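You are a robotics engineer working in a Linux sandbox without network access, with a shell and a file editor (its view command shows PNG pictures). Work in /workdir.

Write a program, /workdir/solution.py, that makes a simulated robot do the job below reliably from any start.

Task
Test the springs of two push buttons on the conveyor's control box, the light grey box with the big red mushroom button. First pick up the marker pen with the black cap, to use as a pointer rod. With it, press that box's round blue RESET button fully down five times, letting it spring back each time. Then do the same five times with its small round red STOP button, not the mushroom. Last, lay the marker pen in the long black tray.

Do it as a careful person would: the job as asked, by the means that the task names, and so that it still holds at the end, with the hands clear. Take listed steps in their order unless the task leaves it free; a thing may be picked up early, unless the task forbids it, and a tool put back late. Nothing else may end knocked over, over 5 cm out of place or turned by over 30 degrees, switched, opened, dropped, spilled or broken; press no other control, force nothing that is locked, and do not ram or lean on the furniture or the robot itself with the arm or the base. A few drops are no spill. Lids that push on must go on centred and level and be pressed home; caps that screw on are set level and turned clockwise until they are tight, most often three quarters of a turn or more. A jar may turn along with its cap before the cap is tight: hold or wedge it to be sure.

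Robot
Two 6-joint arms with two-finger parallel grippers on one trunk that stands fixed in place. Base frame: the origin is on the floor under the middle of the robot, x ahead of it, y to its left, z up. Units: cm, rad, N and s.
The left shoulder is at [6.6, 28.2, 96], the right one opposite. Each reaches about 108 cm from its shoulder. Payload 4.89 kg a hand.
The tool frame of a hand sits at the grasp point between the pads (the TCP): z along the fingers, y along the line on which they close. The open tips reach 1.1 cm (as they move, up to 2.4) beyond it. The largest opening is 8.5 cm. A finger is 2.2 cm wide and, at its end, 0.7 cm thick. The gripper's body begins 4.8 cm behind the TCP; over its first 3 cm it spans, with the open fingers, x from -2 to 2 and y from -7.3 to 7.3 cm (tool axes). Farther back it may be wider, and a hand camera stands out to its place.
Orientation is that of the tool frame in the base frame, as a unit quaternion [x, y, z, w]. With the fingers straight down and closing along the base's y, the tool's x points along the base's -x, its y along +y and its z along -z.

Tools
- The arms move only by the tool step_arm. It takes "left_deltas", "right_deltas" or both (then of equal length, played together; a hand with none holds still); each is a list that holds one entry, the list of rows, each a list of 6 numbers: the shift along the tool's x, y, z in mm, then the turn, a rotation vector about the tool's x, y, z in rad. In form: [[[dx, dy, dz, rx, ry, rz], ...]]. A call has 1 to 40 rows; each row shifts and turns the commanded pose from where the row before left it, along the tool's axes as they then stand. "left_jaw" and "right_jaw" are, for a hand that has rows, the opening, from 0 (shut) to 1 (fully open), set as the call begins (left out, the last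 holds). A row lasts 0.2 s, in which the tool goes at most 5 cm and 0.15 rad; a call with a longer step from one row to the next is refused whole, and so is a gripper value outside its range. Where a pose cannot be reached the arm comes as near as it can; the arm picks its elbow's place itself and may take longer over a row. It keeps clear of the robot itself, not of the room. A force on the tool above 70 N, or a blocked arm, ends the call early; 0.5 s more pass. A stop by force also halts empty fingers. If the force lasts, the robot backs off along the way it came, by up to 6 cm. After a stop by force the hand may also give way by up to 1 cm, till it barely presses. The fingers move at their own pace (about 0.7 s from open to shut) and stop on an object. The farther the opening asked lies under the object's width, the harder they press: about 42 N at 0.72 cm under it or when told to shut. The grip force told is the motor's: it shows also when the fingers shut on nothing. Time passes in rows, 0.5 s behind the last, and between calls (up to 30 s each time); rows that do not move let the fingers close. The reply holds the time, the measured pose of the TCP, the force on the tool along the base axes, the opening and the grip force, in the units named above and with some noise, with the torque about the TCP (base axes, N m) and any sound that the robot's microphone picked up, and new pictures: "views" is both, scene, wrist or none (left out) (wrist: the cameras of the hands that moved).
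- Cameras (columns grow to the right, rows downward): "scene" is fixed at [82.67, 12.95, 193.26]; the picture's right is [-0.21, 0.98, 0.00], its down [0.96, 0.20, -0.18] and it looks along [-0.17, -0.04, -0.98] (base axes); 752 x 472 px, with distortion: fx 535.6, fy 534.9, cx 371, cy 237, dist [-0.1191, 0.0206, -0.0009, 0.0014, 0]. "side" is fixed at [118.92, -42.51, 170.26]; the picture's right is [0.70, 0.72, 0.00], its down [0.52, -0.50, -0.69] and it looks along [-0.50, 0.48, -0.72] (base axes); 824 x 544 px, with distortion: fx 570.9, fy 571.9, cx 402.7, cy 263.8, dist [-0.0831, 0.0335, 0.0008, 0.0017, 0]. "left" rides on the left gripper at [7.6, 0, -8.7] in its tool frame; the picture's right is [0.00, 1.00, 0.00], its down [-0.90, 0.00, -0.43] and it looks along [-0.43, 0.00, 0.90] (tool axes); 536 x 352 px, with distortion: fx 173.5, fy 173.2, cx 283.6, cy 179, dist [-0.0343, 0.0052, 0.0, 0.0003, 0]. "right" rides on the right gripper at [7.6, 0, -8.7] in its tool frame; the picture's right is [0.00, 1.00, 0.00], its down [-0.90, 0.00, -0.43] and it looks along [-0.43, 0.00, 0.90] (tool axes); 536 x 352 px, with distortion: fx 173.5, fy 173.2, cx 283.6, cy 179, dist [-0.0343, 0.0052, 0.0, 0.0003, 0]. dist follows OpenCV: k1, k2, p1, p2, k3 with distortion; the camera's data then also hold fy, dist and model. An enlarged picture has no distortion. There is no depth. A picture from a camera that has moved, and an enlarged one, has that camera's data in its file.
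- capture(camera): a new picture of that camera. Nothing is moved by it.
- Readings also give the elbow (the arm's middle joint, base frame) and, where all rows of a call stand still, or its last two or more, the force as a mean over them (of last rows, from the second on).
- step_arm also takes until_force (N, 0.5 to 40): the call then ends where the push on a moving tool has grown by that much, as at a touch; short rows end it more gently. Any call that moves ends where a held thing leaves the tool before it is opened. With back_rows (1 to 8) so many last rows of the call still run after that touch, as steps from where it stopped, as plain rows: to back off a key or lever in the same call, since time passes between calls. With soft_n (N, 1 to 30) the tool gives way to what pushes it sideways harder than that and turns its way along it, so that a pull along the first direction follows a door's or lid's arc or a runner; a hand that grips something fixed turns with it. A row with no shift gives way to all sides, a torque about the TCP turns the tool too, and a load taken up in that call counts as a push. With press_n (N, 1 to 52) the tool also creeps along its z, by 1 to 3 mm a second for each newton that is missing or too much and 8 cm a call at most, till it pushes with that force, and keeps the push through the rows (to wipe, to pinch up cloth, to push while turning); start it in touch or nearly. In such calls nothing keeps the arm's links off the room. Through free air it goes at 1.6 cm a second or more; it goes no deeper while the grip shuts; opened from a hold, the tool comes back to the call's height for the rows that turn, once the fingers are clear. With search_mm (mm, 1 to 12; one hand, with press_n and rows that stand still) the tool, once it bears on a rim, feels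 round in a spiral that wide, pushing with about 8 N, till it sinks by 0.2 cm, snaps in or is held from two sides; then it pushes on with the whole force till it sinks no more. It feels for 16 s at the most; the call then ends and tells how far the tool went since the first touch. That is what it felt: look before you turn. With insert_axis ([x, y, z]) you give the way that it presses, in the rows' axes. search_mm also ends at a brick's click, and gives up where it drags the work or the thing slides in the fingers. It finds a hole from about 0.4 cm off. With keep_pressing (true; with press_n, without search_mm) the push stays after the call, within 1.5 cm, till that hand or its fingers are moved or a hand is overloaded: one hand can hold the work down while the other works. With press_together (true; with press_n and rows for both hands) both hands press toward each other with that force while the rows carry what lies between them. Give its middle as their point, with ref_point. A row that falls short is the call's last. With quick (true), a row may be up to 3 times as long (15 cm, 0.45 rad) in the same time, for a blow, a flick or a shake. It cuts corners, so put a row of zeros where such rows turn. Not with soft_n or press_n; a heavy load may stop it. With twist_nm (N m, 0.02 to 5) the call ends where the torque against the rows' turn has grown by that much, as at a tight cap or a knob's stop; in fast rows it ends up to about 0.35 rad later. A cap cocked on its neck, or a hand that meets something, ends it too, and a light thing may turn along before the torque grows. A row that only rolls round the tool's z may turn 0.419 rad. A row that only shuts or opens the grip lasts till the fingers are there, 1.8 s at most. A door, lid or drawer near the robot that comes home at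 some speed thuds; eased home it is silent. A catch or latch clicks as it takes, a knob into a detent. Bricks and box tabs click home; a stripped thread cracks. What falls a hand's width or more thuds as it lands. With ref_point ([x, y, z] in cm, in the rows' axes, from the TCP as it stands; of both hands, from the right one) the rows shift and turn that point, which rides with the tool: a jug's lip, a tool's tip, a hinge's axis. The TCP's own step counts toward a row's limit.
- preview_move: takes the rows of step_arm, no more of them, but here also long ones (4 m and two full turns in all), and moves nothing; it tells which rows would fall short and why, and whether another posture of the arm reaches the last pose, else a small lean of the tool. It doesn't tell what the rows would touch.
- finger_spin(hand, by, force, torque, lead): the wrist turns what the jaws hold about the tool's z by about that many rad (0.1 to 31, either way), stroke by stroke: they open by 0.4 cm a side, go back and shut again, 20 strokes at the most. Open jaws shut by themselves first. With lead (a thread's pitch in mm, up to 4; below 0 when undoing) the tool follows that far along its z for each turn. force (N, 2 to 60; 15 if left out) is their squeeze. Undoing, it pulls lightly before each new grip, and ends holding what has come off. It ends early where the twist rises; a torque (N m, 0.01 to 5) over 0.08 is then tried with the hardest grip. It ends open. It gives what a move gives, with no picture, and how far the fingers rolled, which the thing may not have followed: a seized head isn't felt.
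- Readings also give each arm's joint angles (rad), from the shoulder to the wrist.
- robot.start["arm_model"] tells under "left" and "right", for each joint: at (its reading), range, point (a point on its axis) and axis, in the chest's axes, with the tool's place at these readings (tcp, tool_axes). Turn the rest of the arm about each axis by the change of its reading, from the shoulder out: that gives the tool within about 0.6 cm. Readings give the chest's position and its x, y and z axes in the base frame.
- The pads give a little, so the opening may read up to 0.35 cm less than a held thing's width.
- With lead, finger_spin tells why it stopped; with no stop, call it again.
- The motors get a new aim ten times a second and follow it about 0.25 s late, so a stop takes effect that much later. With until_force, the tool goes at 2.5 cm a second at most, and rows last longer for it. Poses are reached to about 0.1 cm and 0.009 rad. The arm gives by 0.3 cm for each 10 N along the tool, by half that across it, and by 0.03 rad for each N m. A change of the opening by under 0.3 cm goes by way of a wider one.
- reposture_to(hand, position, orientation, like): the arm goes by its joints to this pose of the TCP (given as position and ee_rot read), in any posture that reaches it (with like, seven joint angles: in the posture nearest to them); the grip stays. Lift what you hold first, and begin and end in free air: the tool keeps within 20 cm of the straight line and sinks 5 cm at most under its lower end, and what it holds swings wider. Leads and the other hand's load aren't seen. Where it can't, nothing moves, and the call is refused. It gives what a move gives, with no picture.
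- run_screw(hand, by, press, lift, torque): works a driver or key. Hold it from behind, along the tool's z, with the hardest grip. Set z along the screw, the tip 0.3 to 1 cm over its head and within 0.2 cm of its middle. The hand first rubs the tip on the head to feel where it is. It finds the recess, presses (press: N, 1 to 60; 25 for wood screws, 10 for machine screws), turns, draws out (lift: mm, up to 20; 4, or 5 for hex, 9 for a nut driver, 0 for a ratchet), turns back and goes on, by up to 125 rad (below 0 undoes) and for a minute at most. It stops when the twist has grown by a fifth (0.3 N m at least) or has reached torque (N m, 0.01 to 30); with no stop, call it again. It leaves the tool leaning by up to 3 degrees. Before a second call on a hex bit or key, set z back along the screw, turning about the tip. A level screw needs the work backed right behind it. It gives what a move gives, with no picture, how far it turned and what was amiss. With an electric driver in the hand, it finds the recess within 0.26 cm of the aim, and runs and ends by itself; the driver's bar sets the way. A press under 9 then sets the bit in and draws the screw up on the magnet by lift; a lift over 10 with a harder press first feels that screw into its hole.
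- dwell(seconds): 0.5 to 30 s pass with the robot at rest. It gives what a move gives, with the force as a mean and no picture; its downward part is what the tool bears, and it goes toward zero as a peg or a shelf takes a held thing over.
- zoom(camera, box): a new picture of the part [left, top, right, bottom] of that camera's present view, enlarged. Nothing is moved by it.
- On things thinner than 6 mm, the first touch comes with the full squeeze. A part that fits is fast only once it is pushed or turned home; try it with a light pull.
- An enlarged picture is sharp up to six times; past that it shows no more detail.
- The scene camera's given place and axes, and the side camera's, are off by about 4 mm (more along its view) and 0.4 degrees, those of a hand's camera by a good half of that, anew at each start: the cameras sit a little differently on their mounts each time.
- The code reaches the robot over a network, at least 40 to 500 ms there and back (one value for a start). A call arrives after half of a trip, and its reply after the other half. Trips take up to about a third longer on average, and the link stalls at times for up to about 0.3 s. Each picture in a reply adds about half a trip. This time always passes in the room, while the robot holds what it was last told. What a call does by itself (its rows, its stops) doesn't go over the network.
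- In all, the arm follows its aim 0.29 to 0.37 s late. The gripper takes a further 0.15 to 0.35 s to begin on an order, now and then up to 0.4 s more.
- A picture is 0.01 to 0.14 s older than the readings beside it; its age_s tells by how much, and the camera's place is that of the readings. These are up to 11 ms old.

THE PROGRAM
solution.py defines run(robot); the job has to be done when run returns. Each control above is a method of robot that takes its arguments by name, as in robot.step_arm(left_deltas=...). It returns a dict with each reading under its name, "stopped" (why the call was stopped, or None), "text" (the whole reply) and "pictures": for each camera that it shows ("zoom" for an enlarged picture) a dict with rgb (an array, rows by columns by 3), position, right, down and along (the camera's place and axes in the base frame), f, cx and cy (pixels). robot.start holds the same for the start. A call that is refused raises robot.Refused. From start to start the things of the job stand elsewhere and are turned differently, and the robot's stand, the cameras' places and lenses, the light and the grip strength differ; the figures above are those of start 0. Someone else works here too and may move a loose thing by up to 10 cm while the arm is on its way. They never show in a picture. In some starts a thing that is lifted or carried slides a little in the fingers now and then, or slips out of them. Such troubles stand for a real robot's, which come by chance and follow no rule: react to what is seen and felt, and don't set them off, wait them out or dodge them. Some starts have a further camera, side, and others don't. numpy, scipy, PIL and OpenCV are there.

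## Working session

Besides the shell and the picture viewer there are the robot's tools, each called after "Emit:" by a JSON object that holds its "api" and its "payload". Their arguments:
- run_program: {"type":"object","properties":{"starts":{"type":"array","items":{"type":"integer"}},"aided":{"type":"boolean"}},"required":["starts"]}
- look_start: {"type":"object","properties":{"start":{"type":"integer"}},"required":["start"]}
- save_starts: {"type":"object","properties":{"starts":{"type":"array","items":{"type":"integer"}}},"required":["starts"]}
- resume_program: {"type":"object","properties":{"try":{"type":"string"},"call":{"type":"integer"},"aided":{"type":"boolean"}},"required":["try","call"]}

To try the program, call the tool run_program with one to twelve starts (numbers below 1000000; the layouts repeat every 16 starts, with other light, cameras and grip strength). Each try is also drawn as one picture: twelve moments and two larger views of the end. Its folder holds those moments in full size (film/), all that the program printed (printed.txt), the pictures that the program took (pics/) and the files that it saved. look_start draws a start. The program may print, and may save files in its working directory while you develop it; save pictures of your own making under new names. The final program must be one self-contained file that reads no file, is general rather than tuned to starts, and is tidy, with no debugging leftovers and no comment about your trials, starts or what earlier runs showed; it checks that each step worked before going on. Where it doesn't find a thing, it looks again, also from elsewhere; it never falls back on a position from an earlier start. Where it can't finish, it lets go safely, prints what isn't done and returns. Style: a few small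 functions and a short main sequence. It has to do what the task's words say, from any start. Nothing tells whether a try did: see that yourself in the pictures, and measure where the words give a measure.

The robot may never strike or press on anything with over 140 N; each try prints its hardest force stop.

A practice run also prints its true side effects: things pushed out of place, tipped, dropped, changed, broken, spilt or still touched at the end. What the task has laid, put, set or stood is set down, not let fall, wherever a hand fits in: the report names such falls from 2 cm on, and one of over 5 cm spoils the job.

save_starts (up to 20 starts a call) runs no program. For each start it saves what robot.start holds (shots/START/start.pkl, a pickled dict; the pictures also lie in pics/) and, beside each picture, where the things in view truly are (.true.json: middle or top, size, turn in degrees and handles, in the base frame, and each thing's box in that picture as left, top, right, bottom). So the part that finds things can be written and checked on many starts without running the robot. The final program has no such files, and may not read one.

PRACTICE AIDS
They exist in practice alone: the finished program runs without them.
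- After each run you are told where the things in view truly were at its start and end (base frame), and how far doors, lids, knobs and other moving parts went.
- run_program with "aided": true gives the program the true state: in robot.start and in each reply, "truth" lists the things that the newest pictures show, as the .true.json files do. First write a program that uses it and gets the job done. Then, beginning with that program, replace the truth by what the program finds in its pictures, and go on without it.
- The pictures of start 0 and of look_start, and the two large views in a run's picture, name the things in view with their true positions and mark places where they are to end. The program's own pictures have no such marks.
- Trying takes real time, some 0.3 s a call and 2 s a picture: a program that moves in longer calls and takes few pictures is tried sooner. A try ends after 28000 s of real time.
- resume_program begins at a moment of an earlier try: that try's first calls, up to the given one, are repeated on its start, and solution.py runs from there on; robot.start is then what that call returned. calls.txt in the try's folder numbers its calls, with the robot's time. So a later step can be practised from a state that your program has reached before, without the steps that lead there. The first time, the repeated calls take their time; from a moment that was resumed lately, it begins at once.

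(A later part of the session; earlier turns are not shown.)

```bash
cd /workdir; for s in 75 76 79 1; do echo == $s; grep -B4 -A2 "drawn" runs/020_start$s/log.txt | grep -v see_tray | cut -c1-200 | sed -E 's/stopped in row ([0-9]+) \((left|right) hand\)/stop \1/; s/the force on the tool change[d ]*//'; done; grep -B6 "not sit" runs/020_start76/log.txt | cut -c1-200;  grep -B1 "slipped" runs/020_start{75,76,78}/log.txt | cut -c1-200
```

```text
== 75
  #35 t=143.7 left 22 {'left_jaw': 0.0} p=[77.03, 20.67, 89.65] F=[0.0, 0.3, 0.3] w=0.0   [76.3, 20.3, 80.9] 
  #36 t=150.3 left 29 {'until_force': 4} p=[76.81, 20.53, 85.38] F=[-0.3, 0.4, 0.1] w=0.0   [76.3, 20.3, 80.9] 
  #37 t=154.1 left 28 {'until_force': 4} p=[76.76, 20.55, 83.47] F=[0.2, -0.2, 0.7] w=0.0  stop 16: [76.2, 20.3, 80.9] 
  #38 t=157.1 left 11 {'until_force': 10} p=[71.72, 20.34, 83.75] F=[1.3, -0.4, 1.4] w=0.0   [71.6, 20.2, 80.9] 
>>> Trying again: the pen had to be drawn out into the open first
#42 see_pen scene 0.75 err [-0.19, 0.04, 0.26] -0.2 pitch -0.0 true [71.5, 20.3, 80.9] 91.0 18 at [71.3, 20.3, 81.2] [-0.01, 1.0, -0.0] (8.8s)
== 76
  #39 t=156.3 left 20 {'left_jaw': 0.0} p=[66.64, 22.42, 89.0] F=[0.4, 1.1, 0.6] w=0.0   [65.9, 22.1, 80.9] 
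  #40 t=162.8 left 29 {'until_force': 4} p=[66.53, 22.35, 84.55] F=[0.2, 0.6, 0.0] w=0.0   [65.9, 22.1, 80.9] 
  #41 t=165.7 left 28 {'until_force': 4} p=[66.59, 22.36, 83.32] F=[1.0, 0.6, 1.4] w=0.0  stop 12: [65.9, 22.1, 80.9] 
  #42 t=168.6 left 11 {'until_force': 10} p=[61.91, 20.51, 83.51] F=[0.2, 0.4, 1.0] w=0.0   [61.4, 20.4, 80.9] 
>>> Trying again: the pen had to be drawn out into the open first
#46 see_pen scene 0.65 err [0.04, -0.04, -0.13] 0.2 pitch -0.0 true [61.4, 20.4, 80.9] 113.0 0 at [61.4, 20.4, 80.8] [-0.39, 0.92, -0.0] (4.5s)
== 79
#27 see_pen scene 0.65 err [-0.14, -0.06, -0.18] 1.5 pitch -0.0 true [77.5, 17.4, 80.9] 90.0 18 at [77.4, 17.3, 80.7] [-0.03, 1.0, -0.0] (4.5s)
  #28 t=113.9 left 23 {'left_jaw': 0.0} p=[77.14, 17.35, 89.1] F=[0.0, 0.0, 0.1] w=0.0   [77.5, 17.4, 80.9] 
  #29 t=118.2 left 29 {'until_force': 4} p=[77.18, 17.42, 87.01] F=[0.6, 0.6, 0.0] w=0.0  stop 17: [71.2, 18.1, 80.8] 
  #30 t=121.3 left 11 {'until_force': 10} p=[72.24, 17.27, 87.13] F=[-0.2, -0.1, -0.1] w=0.0   [71.2, 18.1, 80.8] 
>>> Trying again: the pen had to be drawn out into the open first
#34 see_pen scene 0.67 err [0.29, -0.02, -0.08] 0.0 pitch -0.0 true [71.2, 18.1, 80.8] 117.0 145 at [71.5, 18.1, 80.7] [-0.45, 0.89, -0.0] (4.9s)
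== 1
  #28 t=117.2 left 23 {'left_jaw': 0.0} p=[76.52, 15.69, 89.12] F=[-0.4, 0.8, 0.4] w=0.03   [75.7, 15.8, 80.9] 
  #29 t=124.3 left 29 {'until_force': 4} p=[76.42, 15.76, 84.57] F=[0.0, -0.2, 0.6] w=0.03   [75.7, 15.8, 80.9] 
  #30 t=127.5 left 28 {'until_force': 4} p=[76.48, 15.76, 83.32] F=[0.6, 0.2, 0.8] w=0.03  stop 11: [75.7, 15.8, 80.9] 
  #31 t=130.8 left 11 {'until_force': 10} p=[71.55, 15.17, 83.59] F=[-0.4, 0.6, 1.8] w=0.03   [71.1, 15.3, 80.9] 
>>> Trying again: the pen had to be drawn out into the open first
#35 see_pen scene 0.63 err [-0.04, -0.02, -0.34] -0.4 pitch -0.0 true [71.1, 15.3, 80.9] 97.0 0 at [71.1, 15.3, 80.6] [-0.11, 0.99, -0.0] (4.4s)
  #11 t=50.3 right 33 {'right_jaw': 0.47058823529411764} p=[49.9, 26.32, 89.63] F=[-0.2, -0.1, 0.7] w=4.04   [50.4, 25.9, 80.9] 
#12 see_pen right 0.75 err [0.22, 0.22, -0.03] -1.5 pitch 1.4 true [50.4, 25.9, 80.9] -40.0 0 at [50.6, 26.1, 80.9] [0.75, -0.66, 0.03] (3.0s)
  #14 t=59.0 right 34 {'until_force': 4} p=[49.97, 26.97, 82.41] F=[0.2, -0.2, 0.7] w=4.04  stopped in row 24 (right hand): the force on the tool change [53.7, 22.1, 80.9] 
  #16 t=61.8 right 4 {'right_jaw': 0.0} p=[50.08, 26.86, 82.62] F=[-0.1, -0.1, -0.3] w=1.67   [54.5, 22.9, 80.9] 
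#17 see_grip right 0.12 err along -0.34 back 1.48 y -0.04 tilt est 16.8 true 0 yaw -41.0 | slide 4.55 lean 24.5 end 1 (1.1s)
  #18 t=64.3 right 4 {'right_jaw': 0.32941176470588235} p=[50.09, 26.86, 82.93] F=[-0.1, -0.5, -0.8] w=2.78   [54.5, 22.9, 80.9] 
>>> Trying again: the pen does not sit well in the fingers
runs/020_start75/log.txt-  #52 t=201.8 left 24 {} p=[73.97, 19.85, 93.73] F=[-0.5, 0.4, -0.1] w=0.01  stopped in row 8 (left hand): the held thing left the tool;  [71.5, 20.2, 80.9] 
runs/020_start75/log.txt:>>> Trying again: the pen slipped out of the fingers
--
runs/020_start76/log.txt-  #33 t=120.5 right 23 {} p=[63.96, 21.53, 91.8] F=[0.5, -0.2, 0.7] w=0.01  stopped in row 20 (right hand): the held thing left the tool [65.9, 22.1, 80.9] 
runs/020_start76/log.txt:>>> Trying again: the pen slipped out of the fingers
--
runs/020_start78/log.txt-  #19 t=64.0 left 25 {} p=[60.76, 14.89, 85.44] F=[0.4, 1.3, -0.1] w=0.01  stopped in row 1 (left hand): the held thing left the tool;  [60.9, 14.3, 80.9] 
runs/020_start78/log.txt:>>> Trying again: the pen slipped out of the fingers
```

```bash
cd /workdir; ls; ls dev; cat dev/build.sh; wc -l dev/*.py
```

```text
__pycache__
dev
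pics
runs
shots
solution.py
start0
summ.py
aided.py
base.py
build.sh
core.py
exp2.py
gather.py
grips.pkl
job.py
m1.py
m2.py
mk_trays.py
mont.py
o1.png
offline.py
pens.pkl
plan.py
rec.py
replay.py
sumlog.py
t1.py
t10.py
t11.py
t12.py
t13.py
t14.py
t2.py
t3.py
t4.py
t5.py
t6.py
t7.py
t8.py
t9.py
t_plan.py
t_re.py
t_tray.py
t_vis.py
trays.pkl
vision.py
vision_old.py
cd /workdir/dev; if [ "$1" = final ]; then cat core.py plan.py vision.py job.py > ../solution.py; else cat core.py plan.py vision.py job.py rec.py > ../solution.py; fi
if [ "$1" = inject ]; then sed -i "s/^_INJECT=\[\]/_INJECT='$2'.split(',')/" ../solution.py; fi
python -m py_compile ../solution.py && wc -l ../solution.py
   63 dev/aided.py
   30 dev/base.py
  320 dev/core.py
   57 dev/exp2.py
   35 dev/gather.py
  258 dev/job.py
   19 dev/m1.py
    9 dev/m2.py
   14 dev/mk_trays.py
   15 dev/mont.py
   15 dev/offline.py
   85 dev/plan.py
   90 dev/rec.py
   12 dev/replay.py
   11 dev/sumlog.py
   13 dev/t1.py
   18 dev/t10.py
   11 dev/t11.py
   10 dev/t12.py
   14 dev/t13.py
   13 dev/t14.py
   16 dev/t2.py
   11 dev/t3.py
   11 dev/t4.py
   17 dev/t5.py
   11 dev/t6.py
   20 dev/t7.py
   16 dev/t8.py
    6 dev/t9.py
   16 dev/t_plan.py
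   14 dev/t_re.py
   61 dev/t_tray.py
   32 dev/t_vis.py
  247 dev/vision.py
  147 dev/vision_old.py
 1737 total
```

```bash
cd /workdir; cat dev/core.py dev/plan.py
```

```text
import contextlib
import copy
import itertools
from collections import namedtuple
from functools import partial

import cv2
import numpy as np
from scipy import ndimage
from scipy.spatial.transform import Rotation

UP = np.array([0.0, 0.0, 1.0])
DOWNWARD = np.diag([-1.0, 1.0, -1.0])
CRUISE_HEIGHT, RAKE_STROKE = 118.0, 5.0

# Shapes of the things, in cm. Places along the pen count from its middle toward the cap.
PEN_HALF, PEN_RADIUS, BARREL_RADIUS, END_RADIUS, CAP_EDGE, PLUG_EDGE = 6.75, 0.9, 0.85, 0.72, 1.85, -5.95
TRAY_OUTER, TRAY_INNER, TRAY_RIM, TRAY_FLOOR = np.array([14.5, 6.75]), np.array([14.0, 6.25]), 2.2, 0.4
BUTTON_RADIUS, BUTTON_HEIGHT, BUTTON_TOP, BUTTON_TRAVEL, CONVEYOR_TOP = 1.1, 1.2, 7.4, 0.4, 12.9
# Places at the station count from the table top under the STOP button.
BUTTONS = {"STOP": (0.0, 0.0, BUTTON_TOP), "RESET": (7.2, 0.0, BUTTON_TOP), "START": (0.0, 5.5, BUTTON_TOP)}
MUSHROOM = (9.5, 12.5, 9.8)
FIXTURES = {  # x from, x to, y from, y to, height
    "box": (-5.0, 15.0, -10.0, 17.0, 6.0),
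    "stop and start": (-1.1, 1.1, -1.1, 6.6, BUTTON_TOP),
    "reset": (6.1, 8.3, -1.1, 1.1, BUTTON_TOP),
    "direction toggle": (-2.6, 0.7, -6.9, -5.1, 10.4),
    "shuttle toggle": (4.9, 8.2, -6.9, -5.1, 10.4),
    "main switch and mushroom": (-2.0, 12.0, 10.0, 15.0, 10.5),
    "dial": (5.6, 8.8, 3.9, 7.1, 8.8),
    "display": (12.5, 15.5, -7.5, 7.0, 11.5),
    "conveyor": (7.4, 70.0, -54.5, -12.0, 10.0),
    "end guard": (7.4, 11.5, -54.5, -12.0, CONVEYOR_TOP),
    "near rail": (7.4, 70.0, -15.0, -12.0, CONVEYOR_TOP),
    "far rail": (10.0, 70.0, -55.0, -50.0, 18.0),
    "scale": (-5.0, 17.0, 19.5, 37.0, 2.0),
    "test rig": (-6.0, 7.0, -77.0, -56.0, 6.0),
}
# The hand as balls in its tool frame: x, y, z, radius.
FINGER_BALLS = [(0, s * y, z, r) for s in (-1, 1) for y, z, r in ((1.7, 1.3, 1.1), (2.0, -0.8, 1.2))]
HAND_BALLS = [(0, s * y, z, r) for s in (-1, 1) for y, z, r in ((2.6, -3.5, 1.8), (4.0, -6.5, 2.1))] + [
    (0, 0, -7, 2.8), (0, 0, -12.5, 4), (0, 0, -18, 4.2), (0, 0, -24, 5), (0, 0, -28, 4.5),
    (-4.0, 0, -10, 2.6), (8, 0, -10, 2.2)]
FINGER_TIP, FINGER_HALF_WIDTH, PINCH = 2.35, 1.1, np.array([-0.4, 0.0, 1.6])


def norm(v):
    return np.linalg.norm(v, axis=-1)


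def unit(v):
    return v / norm(v)[..., None]


def dot(a, b):
    return np.sum(a * b, axis=-1)


def heading(yaw):
    return np.stack([np.cos(yaw), np.sin(yaw), np.zeros_like(yaw)], -1)


def turn(axis, angle):
    v = np.asarray(axis) * np.asarray(angle)[..., None]
    return Rotation.from_rotvec(v.reshape(-1, 3)).as_matrix().reshape(*v.shape, 3)


def frame(x, z):
    x, z = np.broadcast_arrays(x, z)
    return np.stack([x, np.cross(z, x), z], -1)


def grid(*axes):
    return [a.ravel() for a in np.meshgrid(*axes, indexing="ij")]


class Block(namedtuple("Block", "centre yaw half top")):
    """An upright box standing on the floor."""

    def local(self, points):
        return ((points - self.centre) @ turn(UP, self.yaw))[..., :2]

    def beyond(self, points):
        """How far places lie outside its footprint."""
        return (np.abs(self.local(points)) - self.half).max(-1)

    def distance(self, points):
        beyond = np.concatenate([np.abs(self.local(points)) - self.half, points[..., 2:] - self.centre[2] - self.top], -1)
        return np.linalg.norm(np.maximum(beyond, 0), axis=-1) + np.minimum(beyond.max(-1), 0)

    def hit(self, origin, rays):
        """Which rays from origin meet it."""
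        R = turn(UP, self.yaw)
        faces = np.array([[*-self.half, 0], [*self.half, self.top]]) - (origin - self.centre) @ R
        crossings = faces / (rays @ R + 1e-9)[..., None, :]
        return np.maximum(crossings.min(-2).max(-1), 0) < crossings.max(-2).min(-1)


class Linkage:
    """Closed-form posture of one arm, elbow up."""

    def __init__(self, model, chest):
        points, across = np.array(model["point"]), np.array(model["axis"][1])
        flat = points - np.outer(points @ across, across)
        self.base = points[0] + chest
        self.offset = (points[6] - points[0]) @ across
        self.upper, self.fore = (np.linalg.norm(flat[i] - flat[j]) for i, j in ((3, 1), (4, 3)))
        self.hinge = abs((points[6] - points[5]) @ model["axis"][5])
        self.tool = abs((points[5] - model["tcp"]) @ model["axis"][6])
        self.roll_limit = model["range"][6][1]

    def wrist(self, p, z):
        w = p - self.tool * z - self.base
        yaw = np.arctan2(w[..., 1], w[..., 0]) - np.arcsin(np.clip(self.offset / np.hypot(w[..., 0], w[..., 1]), -1, 1))
        across = heading(yaw + np.pi / 2)
        return w, across, unit(np.cross(z, across))

    def roll(self, p, R):
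        hinge = self.wrist(p, R[..., 2])[2]
        return np.arctan2(dot(R[..., 1], hinge), -dot(R[..., 0], hinge))

    def rolled(self, p, z, roll):
        hinge = self.wrist(p, z)[2]
        return frame(-np.cos(roll)[..., None] * hinge - np.sin(roll)[..., None] * np.cross(z, hinge), z)

    def posture(self, p, R):
        """Ease of the poses (below 0 out of reach, from 1 on comfortable) and points along the links."""
        w, across, hinge = self.wrist(p, R[..., 2])
        outer = w - self.hinge * hinge
        inner = outer - self.offset * across
        span = np.linalg.norm(inner, axis=-1)
        lift = np.arccos(np.clip((span**2 + self.upper**2 - self.fore**2) / (2 * span * self.upper), -1, 1))
        elbow = self.upper * (np.cos(lift)[..., None] * unit(inner) + np.sin(lift)[..., None] * np.cross(unit(inner), across))
        ease = np.min([(self.upper + self.fore - 0.7 - span) / 4, (span - 22) / 12,
                       (self.roll_limit - 0.05 - np.abs(self.roll(p, R))) / 0.2,
                       (0.92 - np.abs(dot(R[..., 2], across))) / 0.15], axis=0)
        return ease, self.base + np.stack([outer, inner, (2 * inner + elbow) / 3], -2)


class Grip(namedtuple("Grip", "centre axis end")):
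    """The pen in the tool frame; axis points to the pressing end, which is the cap (end 1) or the tail (-1)."""

    @classmethod
    def leaning(cls, lean, end=1):
        """The grip that a hand leaning by this angle gets on a lying pen."""
        axis, back = np.array([np.cos(lean), 0, np.sin(lean)]), np.array([np.sin(lean), 0, -np.cos(lean)])
        depth = PEN_RADIUS - 0.15
        along = (min(depth / np.tan(lean + 1e-6), 2 * FINGER_HALF_WIDTH) - depth * np.tan(lean)) / 2
        return cls(np.array([-FINGER_HALF_WIDTH, 0, FINGER_TIP]) + depth * back + along * axis, axis, end)

    @property
    def tip(self):
        return self.centre + PEN_HALF * self.axis

    def balls(self):
        return [(*(self.centre + s * self.axis), PEN_RADIUS) for s in np.linspace(-6, 6, 9)]

    def pose(self, centre, axis, back):
        """Tool poses that put the pen at centre along axis, with the hand on its `back` side."""
        R = frame(axis, back) @ frame(self.axis, unit(np.cross([0, 1, 0], self.axis))).T
        return centre - R @ self.centre, R


Pen = namedtuple("Pen", "centre axis")  # axis points to the cap


class Room:
    """The table and what stands on it, placed by the control box."""

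    def __init__(self, origin, yaw):
        self.origin, self.yaw, self.tray = origin, yaw, None

    @property
    def table(self):
        return self.origin[2]

    def correct_height(self, by):
        self.origin = self.origin + by * UP
        self.tray = self.tray._replace(centre=self.tray.centre + by * UP)

    def point(self, local):
        return self.origin + np.asarray(local) @ turn(UP, self.yaw).T

    def blocks(self):
        return {name: Block(self.point([(x0 + x1) / 2, (y0 + y1) / 2, 0]), self.yaw, np.array([x1 - x0, y1 - y0]) / 2, top)
                for name, (x0, x1, y0, y1, top) in FIXTURES.items()}

    def surface(self, points):
        """The height of what a pen would lie on at these places."""
        floors = [self.blocks()[name] for name in ("box", "conveyor", "end guard", "near rail", "scale")]
        floors.append(self.tray._replace(top=TRAY_FLOOR))
        return np.max([np.where(b.beyond(points) < 0, b.centre[2] + b.top, self.table) for b in floors], axis=0)

    def gap(self, points, radii, loose=False):
        """Smallest distance of balls from the fixed things, with `loose` from the tray too."""
        blocks = [*self.blocks().values()] + ([self.tray] if loose and self.tray else [])
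        return np.min([(b.distance(points) - radii).min(-1) for b in blocks], axis=0)

    def spare(self, points):
        """How far low places are from the fixed things and from the tray's rim; from 7 on it's all the same."""
        return np.minimum(self.gap(points[..., None, :], 0), np.abs(self.tray.beyond(points))).clip(max=7)


def placed(balls, p, R):
    balls = np.array(balls, float)
    return p[..., None, :] + balls[:, :3] @ np.swapaxes(R, -1, -2), balls[:, 3]


class Failed(Exception):
    """A step did not work."""


class Arm:
    def __init__(self, robot, name):
        self.robot, self.name, self.reading = robot, name, robot.start
        self.grip = self.planned_grip = None
        self.side = 1 if name == "left" else -1
        self.linkage = Linkage(robot.start["arm_model"][name], np.array(robot.start["chest position"]))

    def read(self, what):
        return np.array(self.reading[f"{self.name}_{what}"], float)

    @property
    def pose(self):
        return self.read("position"), Rotation.from_quat(self.read("ee_rot")).as_matrix()

    @property
    def tip(self):
        p, R = self.pose
        return p + R @ self.grip.tip

    def balls(self):
        return HAND_BALLS + FINGER_BALLS + (self.grip.balls() if self.grip else [])

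    def unhidden(self, view):
        """The part of a view that neither this hand nor its pen covers."""
        return view.without(placed(self.balls(), *self.pose))

    def rating(self, room, p, R):
        """How well the arm takes these poses: below 0 not at all, from 1 on with room to spare."""
        ease, links = self.linkage.posture(p, R)
        hand, radii = placed(HAND_BALLS, p, R)
        gap = np.min([room.gap(hand, radii), room.gap(links, 6.0) - 1, (links[..., 2] - 7 - room.table).min(-1)], axis=0)
        return np.minimum(ease, (gap - 0.5) / 2)

    def follow(self, ps, Rs, jaw=None, **options):
        """Moves the tool through these poses; returns why it was stopped, if it was."""
        p, R = self.pose
        rows = []
        for q, S in zip(ps, Rs):
            rows.append([*(10 * R.T @ (q - p)), *Rotation.from_matrix(R.T @ S).as_rotvec()])
            p, R = q, S
        if jaw is not None:
            options[f"{self.name}_jaw"] = jaw / 8.5
        for part in np.array_split(np.array(rows), -(-len(rows) // 40)):
            self.reading = self.robot.step_arm(**{f"{self.name}_deltas": [part.tolist()]}, **options)
            if self.grip and self.read("gripper_width") < 1.0:
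                self.grip = None
                raise Failed("the pen slipped out of the fingers")
            if self.reading["stopped"]:
                return self.reading["stopped"]

    def shift(self, by, step=4.0, rest=0, **options):
        p, R = self.pose
        n = int(np.linalg.norm(by) / step) + 1
        parts = [*np.arange(1, n + 1) / n] + [1.0] * rest
        return self.follow([p + s * np.asarray(by) for s in parts], [R] * len(parts), **options)

    def sweep(self, p0, R0, p, R):
        """Poses, a row apart, from one pose to another; the last joint never passes its stop."""
        s = np.linspace(0, 1, 300)[:, None]
        roll0, roll = self.linkage.roll(p0, R0), self.linkage.roll(p, R)
        ps = p0 + s * (p - p0)
        Rs = self.linkage.rolled(ps, unit(R0[:, 2] + s * (R[:, 2] - R0[:, 2])), roll0 + s[:, 0] * (roll - roll0))
        turns = Rotation.from_matrix(np.swapaxes(Rs[:-1], 1, 2) @ Rs[1:]).magnitude()
        rows = np.cumsum(np.maximum(np.linalg.norm(ps[1] - ps[0]) / 3.0, turns / 0.11) + 1e-9)
        picks = 1 + np.searchsorted(rows, np.linspace(0, rows[-1], int(rows[-1]) + 2)[1:])
        return ps[picks], Rs[picks]

    def crossing(self, room, p, R):
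        """The ends of the lowest way across to a pose that keeps well clear and within reach."""
        (p0, R0), ways = self.pose, []
        for heights in itertools.product(*[np.unique(np.maximum(room.table + np.arange(6, 38, 3), q[2])) for q in (p0, p)]):
            ends = np.column_stack([[p0[:2], p[:2]], heights])
            ps, Rs = self.sweep(ends[0], R0, ends[1], R)
            points, radii = placed(self.balls(), ps, Rs)
            gap = min(room.gap(points, radii, loose=True).min(), (points[..., 2] - radii).min() - room.table - 3)
            ways.append((min(gap - 3, 0) + min(self.rating(room, ps, Rs).min() - 0.3, 0) - 0.001 * sum(heights), ends))
        return max(ways, key=lambda way: way[0])[1]

    def travel(self, room, p, R, **options):
        """Goes up, across and down to a pose; straight, while the room is not known."""
        p0, R0 = self.pose
        up, over = self.crossing(room, p, R) if room else (p0, p)
        legs = [self.sweep(p0, R0, up, R0), self.sweep(up, R0, over, R), self.sweep(over, R, p, R)]
        stopped = self.follow(*map(np.concatenate, zip(*legs)), **options)
        if stopped or norm(self.pose[0] - p) > 2:
            raise Failed(f"the {self.name} arm did not get to {p.round()}: {stopped}")

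    def cruise(self, room, x=38, y=58):
        """Takes the hand high up on its own side; by default out of the cameras' way."""
        goal = np.array([x, y * self.side, CRUISE_HEIGHT])
        if norm(goal - self.pose[0]) > 2:
            self.travel(room, goal, DOWNWARD)

    def lower(self, depth, force):
        """Goes gently down by this much at most; says whether it touched something."""
        return bool(self.shift(-depth * UP, step=0.15, until_force=force))

    def release(self):
        self.grip = None
        self.shift(0.3 * UP, rest=3, jaw=2.8)
        self.shift(6 * UP, step=2)

    def settle(self, p, R):
        for _ in range(3):
            q, S = self.pose
            if norm(q - p) < 0.15 and Rotation.from_matrix(S.T @ R).magnitude() < 0.02:
                return
            self.follow(*self.sweep(q, S, p, R))


Choice = namedtuple("Choice", "score p R")


def best(score, p, R):
    i = np.argmax(score)
    return Choice(score[i], p[i], R[i])


def press_choice(arm, grip, room, button):
    """The best pose with the pen upright on a button."""
    side = np.radians(np.arange(-100, 101, 10.0))
    p, R = grip.pose(room.point(BUTTONS[button]) + PEN_HALF * UP, -UP, -heading(room.yaw + side))
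    return best(np.minimum(arm.rating(room, p - BUTTON_TRAVEL * UP, R), 1) - 0.05 * np.abs(side), p, R)


def lying_poses(grip, centre, axis, bank):
    """Tool poses for a lying pen, the hand banked about the pen's own axis."""
    back = unit(UP - axis[..., 2:] * axis)
    return grip.pose(centre, axis, np.cos(bank)[..., None] * back + np.sin(bank)[..., None] * np.cross(axis, back))


def tray_choice(arm, grip, room):
    """The best pose for laying the pen in the tray."""
    tray = room.tray
    u, v, yaw, bank = grid(np.arange(-9, 9.1, 1.5), np.arange(-4, 4.1, 1.0), np.radians(np.arange(0, 360, 12.0)),
                           np.radians([0, -12, 12, -24, 24]))
    along = np.abs(heading(yaw)[:, :2])
    spare = np.min(TRAY_INNER - np.abs([u, v]).T - PEN_HALF * along - PEN_RADIUS * along[:, ::-1], axis=1)
    u, v, yaw, bank, spare = (a[spare > 0.5] for a in (u, v, yaw, bank, spare))
    centre = tray.centre + np.stack([u, v, np.full_like(u, TRAY_FLOOR + PEN_RADIUS)], -1) @ turn(UP, tray.yaw).T
    p, R = lying_poses(grip, centre, heading(tray.yaw + yaw), bank)
    fingers, radii = placed(FINGER_BALLS[::2], p, R)
    spare = np.minimum(spare, (TRAY_INNER - np.abs(tray.local(fingers))).min((1, 2)) - radii[0])
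    if tray.centre[2] < room.table + CONVEYOR_TOP / 2:
        spare = np.minimum(spare, room.gap(*placed(FINGER_BALLS + grip.balls(), p, R)))
    score = np.minimum(arm.rating(room, p, R), (spare - 0.3) / 1.7)
    return best(np.minimum(score, 1) + 0.02 * np.minimum(spare, 4) - 0.5 * np.abs(bank) - 0.005 * np.abs(u), p, R)


def table_choice(arm, grip, room):
    """The best pose for laying the pen on the free table in front of the box."""
    x, y, yaw = grid(np.arange(-22, -13, 2.0), np.arange(-40, 21, 4.0), np.radians(np.arange(0, 360, 20.0)))
    p, R = lying_poses(grip, room.point(np.stack([x, y, np.full_like(x, PEN_RADIUS)], -1)), heading(yaw), 0 * yaw)
    spare = room.gap(*placed(FINGER_BALLS + grip.balls(), p, R), loose=True)
    return best(np.minimum(np.minimum(arm.rating(room, p, R), spare / 6), 1) - 0.004 * norm(p - arm.pose[0]), p, R)


def pick_choice(arm, grip, room, pen):
    """The best pose for taking the lying pen with this grip, off its middle where the fingers are cramped there."""
    bank, slide = grid(np.radians([0, -8, 8]), np.arange(-2, 2.1, 0.5))
    p, R = lying_poses(grip, pen.centre + np.outer(slide, pen.axis), grip.end * pen.axis, bank)
    hand, radii = placed(HAND_BALLS, p, R)
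    score = np.minimum(arm.rating(room, p, R), (room.tray.distance(hand) - radii).min(-1))
    cramped = np.maximum(0.3 - room.gap(*placed(FINGER_BALLS, p, R)), 0)
    return best(np.minimum(score, 1) - 4 * np.abs(bank) - 0.1 * np.abs(slide) - 0.3 * cramped, p, R)


def rake_choice(arm, grip, room, pen):
    """The best pose for the shut fingertips behind a cramped pen, the hand banked toward the open side."""
    side, behind = grid([-1, 1], [1.7, 1.3, 0.9, 0.6])
    away = np.outer(side, unit(np.cross(grip.end * pen.axis, UP)))
    tips = pen.centre - behind[:, None] * away
    p, R = lying_poses(grip, tips, grip.end * pen.axis, 0.55 * side)
    gain = room.spare(pen.centre + RAKE_STROKE * away) - room.spare(pen.centre)
    score = np.min([arm.rating(room, p, R) + 0.5, room.spare(tips) - 1, gain - 1], axis=0)
    return best(np.minimum(score, 0.4) * (1 + 0.2 * behind), p, R)


def plan_pick(arms, room, pen, buttons):
    """Chooses the arm and the grip with which as much as possible of what is left can be done."""
    plans = []
    for arm, lean in itertools.product(arms, np.radians([40, 33, 47, 20, 0])):
        grip = Grip.leaning(lean)
        press = min([press_choice(arm, grip, room, b).score for b in buttons] + [1])
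        lay = tray_choice(arm, grip, room).score
        for end in (1, -1):
            pick = pick_choice(arm, grip._replace(end=end), room, pen).score
            score = min(pick, press, lay) + 0.3 * pick + 0.1 * end - 0.4 * abs(lean - np.radians(40))
            plans.append(((pick > 0, press > 0, lay > 0, score), arm, grip._replace(end=end)))
    (possible, *_), arm, grip = max(plans, key=lambda plan: plan[0])
    if not possible:
        raise Failed("the pen lies where no hand can take it")
    return arm, grip
```

```bash
cd /workdir; cat dev/job.py
```

```text
def around(centre, radius):
    return centre + radius * heading(np.linspace(0, 2 * np.pi, 12, endpoint=False))


class Cell:
    """The robot's arms and cameras, and what they have shown of the room."""

    def __init__(self, robot):
        self.robot, self.room, self.missed_pen, self.offsets, self.first_views = robot, None, None, {}, {}
        self.arms = [Arm(robot, "left"), Arm(robot, "right")]

    def look(self, camera, points=None):
        """An enlarged view of these places, or of all that the camera sees."""
        first = self.robot.start["pictures"][camera]
        size = np.array(first["rgb"].shape[1::-1])
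        box = [0, 0, *size]
        if points is not None:
            for arm in self.arms:
                if arm.name == camera:
                    (p, R), (p0, R0) = arm.pose, Arm(self.robot, camera).pose
                    points = p0 + (points - p) @ R @ R0.T
            pixels = View(first).pixels(points)
            box = [*np.clip(pixels.min(0) - 10, 0, size - 60), *np.clip(pixels.max(0) + 10, 60, size)]
        view = View(self.robot.zoom(camera=camera, box=[int(b) for b in box])["pictures"]["zoom"])
        view.position += self.offsets.get(camera, 0)
        return view

    def views(self, points=None):
        """Views from the fixed cameras and then from each hand, with the arms out of the way."""
        for arm in self.arms:
            arm.cruise(self.room)
        for camera in ("scene", "side"):
            if camera in self.robot.start["pictures"]:
                yield camera, self.look(camera, points)
        for arm, x in itertools.product(self.arms, (58, 72)):
            arm.cruise(self.room, x, 18)
            view = arm.unhidden(self.look(arm.name))
            arm.cruise(self.room)
            yield (arm.name, x), view

    def find(self, name, see, enough):
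        """Looks from one place after another until the thing shows clearly."""
        bench = self.room.point([(x, y, 0) for x in (-38, 36) for y in (-60, 32)])
        for place, view in self.views(bench):
            score, thing = see(view.compare(self.first_views.setdefault(place, view)), self.room)
            if score > enough:
                return thing
        raise Failed(f"the {name} was not found")

    def measure_box(self, rough):
        """Two close views of the box, with the hand rolled either way so that its camera's errors cancel."""
        arm, middle, fits = self.arms[0], rough.point([3.5, 2.5, BUTTON_TOP]), []
        for roll in (-np.pi / 2, np.pi / 2):
            R = turn([0, -1, 0], 0.35) @ DOWNWARD @ turn(UP, roll)
            arm.travel(rough, middle - 20 * R[:, 2], R)
            score, room = see_box(self.look(arm.name, around(middle, 12)), near=rough)
            if score > 0.5:
                fits.append([*room.origin, room.yaw])
        arm.cruise(rough)
        return fits

    def find_box(self):
        """Finds the control box from afar, measures it from close by and trues the far camera on it."""
        for camera, view in self.views():
            score, rough = see_box(view)
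            fits = self.measure_box(rough) if score > 0.4 else []
            if fits:
                x = np.mean(fits, axis=0)
                if camera in ("scene", "side"):
                    self.offsets[camera] = (x - refine(partial(box_match, view), x, [0.7, 0.7, 0, 0], 0.35)[1])[:3]
                return Room(x[:3], x[3])
        raise Failed("the control box was not found")

    def feel_grip(self, arm):
        """Measures how the pen sits in the fingers."""
        p, R = arm.pose
        ends = arm.grip.centre + np.outer([-1, 10], arm.grip.axis)
        view = self.look(arm.name, p + np.vstack([ends + (0, y, 0) for y in (-3, 3)]) @ R.T)
        score, grip = see_grip(view, arm.pose, arm.planned_grip)
        black_on_black = 0.12 * (self.room.tray.beyond(arm.tip) < 0)
        if score + black_on_black < 0.12 or abs((grip.centre - PINCH) @ grip.axis) > 2.7:
            raise Failed("the pen does not sit well in the fingers")
        if norm(grip.tip - arm.grip.tip) < 1:  # a small change is mostly noise
            grip = Grip((grip.centre + arm.grip.centre) / 2, unit(grip.axis + arm.grip.axis), grip.end)
        arm.grip = grip


def lies_in(pen, tray):
    ends = pen.centre + np.outer([-PEN_HALF, PEN_HALF], pen.axis)
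    return np.all(np.abs(tray.local(ends)) < TRAY_INNER) and abs(pen.centre[2] - tray.centre[2]) < 4


def approach_pen(cell, pen, buttons):
    """Brings an open hand above the pen, following it if it is moved; returns the arm, its grip and the pen."""
    for _ in range(4):
        arm, grip = plan_pick(cell.arms, cell.room, pen, buttons)
        for other in cell.arms:
            if other is not arm:
                other.cruise(cell.room)
        pick = pick_choice(arm, grip, cell.room, pen)
        arm.travel(cell.room, pick.p + 7 * UP, pick.R, jaw=4.0)
        score, seen = see_pen(cell.look(arm.name, around(pen.centre, 14)), cell.room, near=pen)
        if score < 0.43:
            break
        if norm(seen.centre - pen.centre) < 1.5 and seen.axis @ pen.axis > 0.98:
            return arm, grip, seen
        pen = seen
    raise Failed("the pen was not where it had been seen")


def rake_pen(cell, pen):
    """Draws the pen away from what it lies against; says whether there was a way to."""
    options = itertools.product(cell.arms, (0, 0.35, 0.7), (1, -1))
    choice, arm = max(((rake_choice(arm, Grip.leaning(lean, end), cell.room, pen), arm) for arm, lean, end in options),
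                      key=lambda option: option[0].score)
    if choice.score <= 0:
        return False
    arm.travel(cell.room, choice.p + 7 * UP, choice.R, jaw=0.0)
    arm.lower(8.5, force=4)
    away = unit(choice.R[:, 1] * choice.R[2, 1] * [-1, -1, 0])
    arm.shift(0.2 * UP + RAKE_STROKE * away, step=0.5, until_force=10)
    arm.shift(6 * UP)
    return True


def pick_pen(cell, pen, buttons):
    """Takes the pen by its middle; returns the arm that holds it."""
    missed, cell.missed_pen = cell.missed_pen, pen
    if missed and norm(pen.centre - missed.centre) < 1 and rake_pen(cell, pen):
        raise Failed("the pen had to be drawn out into the open first")
    arm, grip, pen = approach_pen(cell, pen, buttons)
    pick = pick_choice(arm, grip, cell.room, pen)
    arm.settle(pick.p + 3 * UP, pick.R)
    if arm.lower(5.0, force=4):
        arm.shift(0.18 * UP)
    else:
        arm.settle(pick.p, pick.R)
    if arm.pose[0][2] > pick.p[2] + 1.2:
        raise Failed("the fingers met something above the pen")
    arm.shift(0 * UP, rest=3, jaw=0.0)
    if not 1.2 < arm.read("gripper_width") < 2.4:
        arm.release()
        raise Failed("the fingers did not close on the pen")
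    arm.grip = arm.planned_grip = grip
    try:
        cell.feel_grip(arm)
    except Failed:
        arm.release()
        raise
    arm.shift(3 * UP, step=2)
    cell.missed_pen = None
    return arm


def aim(cell, arm, button, hover):
    """Brings the pen upright and its tip this far above the middle of the button."""
    goal = cell.room.point(BUTTONS[button]) + hover * UP
    for tolerance in (0.23, 0.3, 0.4, 0.5):
        target = press_choice(arm, arm.grip, cell.room, button)
        if target.score < 0:
            raise Failed(f"{button} cannot be pressed with this grip")
        if norm(arm.tip - goal) > 3.5:
            arm.travel(cell.room, target.p + hover * UP, target.R)
        arm.settle(target.p + hover * UP, target.R)
        cell.feel_grip(arm)
        if norm(arm.tip - goal) < tolerance * hover:
            return
    raise Failed(f"the pen could not be aimed at {button}")


def push(arm, bottom):
    """Pushes the pen down until it bears firmly; says whether the button that ends at this height went home."""
    clicked = False
    for _ in range(3):
        arm.shift(0 * UP, rest=6, press_n=9, insert_axis=arm.grip.axis.tolist())
        clicked |= "click" in str(arm.reading.get("heard"))
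        if arm.read("force")[2] > 5:
            return clicked or abs(arm.tip[2] - bottom) < 0.35
    return False


def press_buttons(cell, arm, presses):
    """Does the presses in their order, striking each off the list once the button has gone home."""
    while presses:
        button = presses[0]
        aim(cell, arm, button, hover=3.5)
        while presses and presses[0] == button:
            aim(cell, arm, button, hover=1.5)
            R = arm.pose[1]
            bottom = cell.room.point(BUTTONS[button])[2] - BUTTON_TRAVEL
            home = push(arm, bottom)
            if home:
                presses.pop(0)
                cell.room.correct_height(arm.tip[2] - bottom)  # touch tells it better than sight
            arm.settle(arm.pose[0] + (BUTTON_TRAVEL + 1.5) * UP, R)
            if not home or arm.read("force")[2] > 2.5:
                raise Failed(f"{button} did not go down and come back")
        arm.shift(2 * UP)


def set_down(arm, choice):
    """Lowers the pen from just above this pose until it rests, and lets go."""
    arm.settle(choice.p + 3 * UP, choice.R)
    if not arm.lower(4.5, force=3) or arm.pose[0][2] > choice.p[2] + 1.2:
        raise Failed("the pen did not come to rest where it should")
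    arm.release()


def lay_in_tray(cell, arm):
    """Lays the pen in the tray, following the tray if it is moved."""
    room = cell.room
    for _ in range(4):
        choice = tray_choice(arm, arm.grip, room)
        if choice.score < 0:
            raise Failed("the tray cannot be reached with this grip")
        arm.travel(room, choice.p + 5 * UP, choice.R)
        view = arm.unhidden(cell.look(arm.name, around(room.tray.centre, 24)))
        score, tray = see_tray(view, room, near=room.tray)
        if score < 0.25 or norm(tray.centre - room.tray.centre) + 12 * abs(tray.yaw - room.tray.yaw) < 2:
            return set_down(arm, choice)
        room.tray = tray
    raise Failed("the tray did not stay in its place")


def free_hands(cell):
    """Puts a pen that is still held on the table and takes the hands away."""
    for arm in cell.arms:
        if arm.grip:
            arm.shift(3 * UP)
            choice = table_choice(arm, arm.grip, cell.room)
            arm.travel(cell.room, choice.p + 3 * UP, choice.R)
            arm.lower(5.0, force=3)
            arm.release()
        arm.cruise(cell.room)


def run(robot):
    cell, presses, laid = Cell(robot), ["RESET"] * 5 + ["STOP"] * 5, False
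    for _ in range(10):
        try:
            free_hands(cell)
            cell.room = cell.room or cell.find_box()
            cell.room.tray = cell.find("tray", see_tray, 0.35)
            pen = cell.find("pen", see_pen, 0.45)
            if laid and lies_in(pen, cell.room.tray):
                return print("Done.")
            laid = False
            arm = pick_pen(cell, pen, set(presses))
            press_buttons(cell, arm, presses)
            lay_in_tray(cell, arm)
            laid = True
        except (Failed, robot.Refused) as trouble:
            print(f"Trying again: {trouble}")
    with contextlib.suppress(Failed, robot.Refused):
        free_hands(cell)
    print(f"Not done: presses left {presses}; the pen was not seen to lie in the tray.")
```

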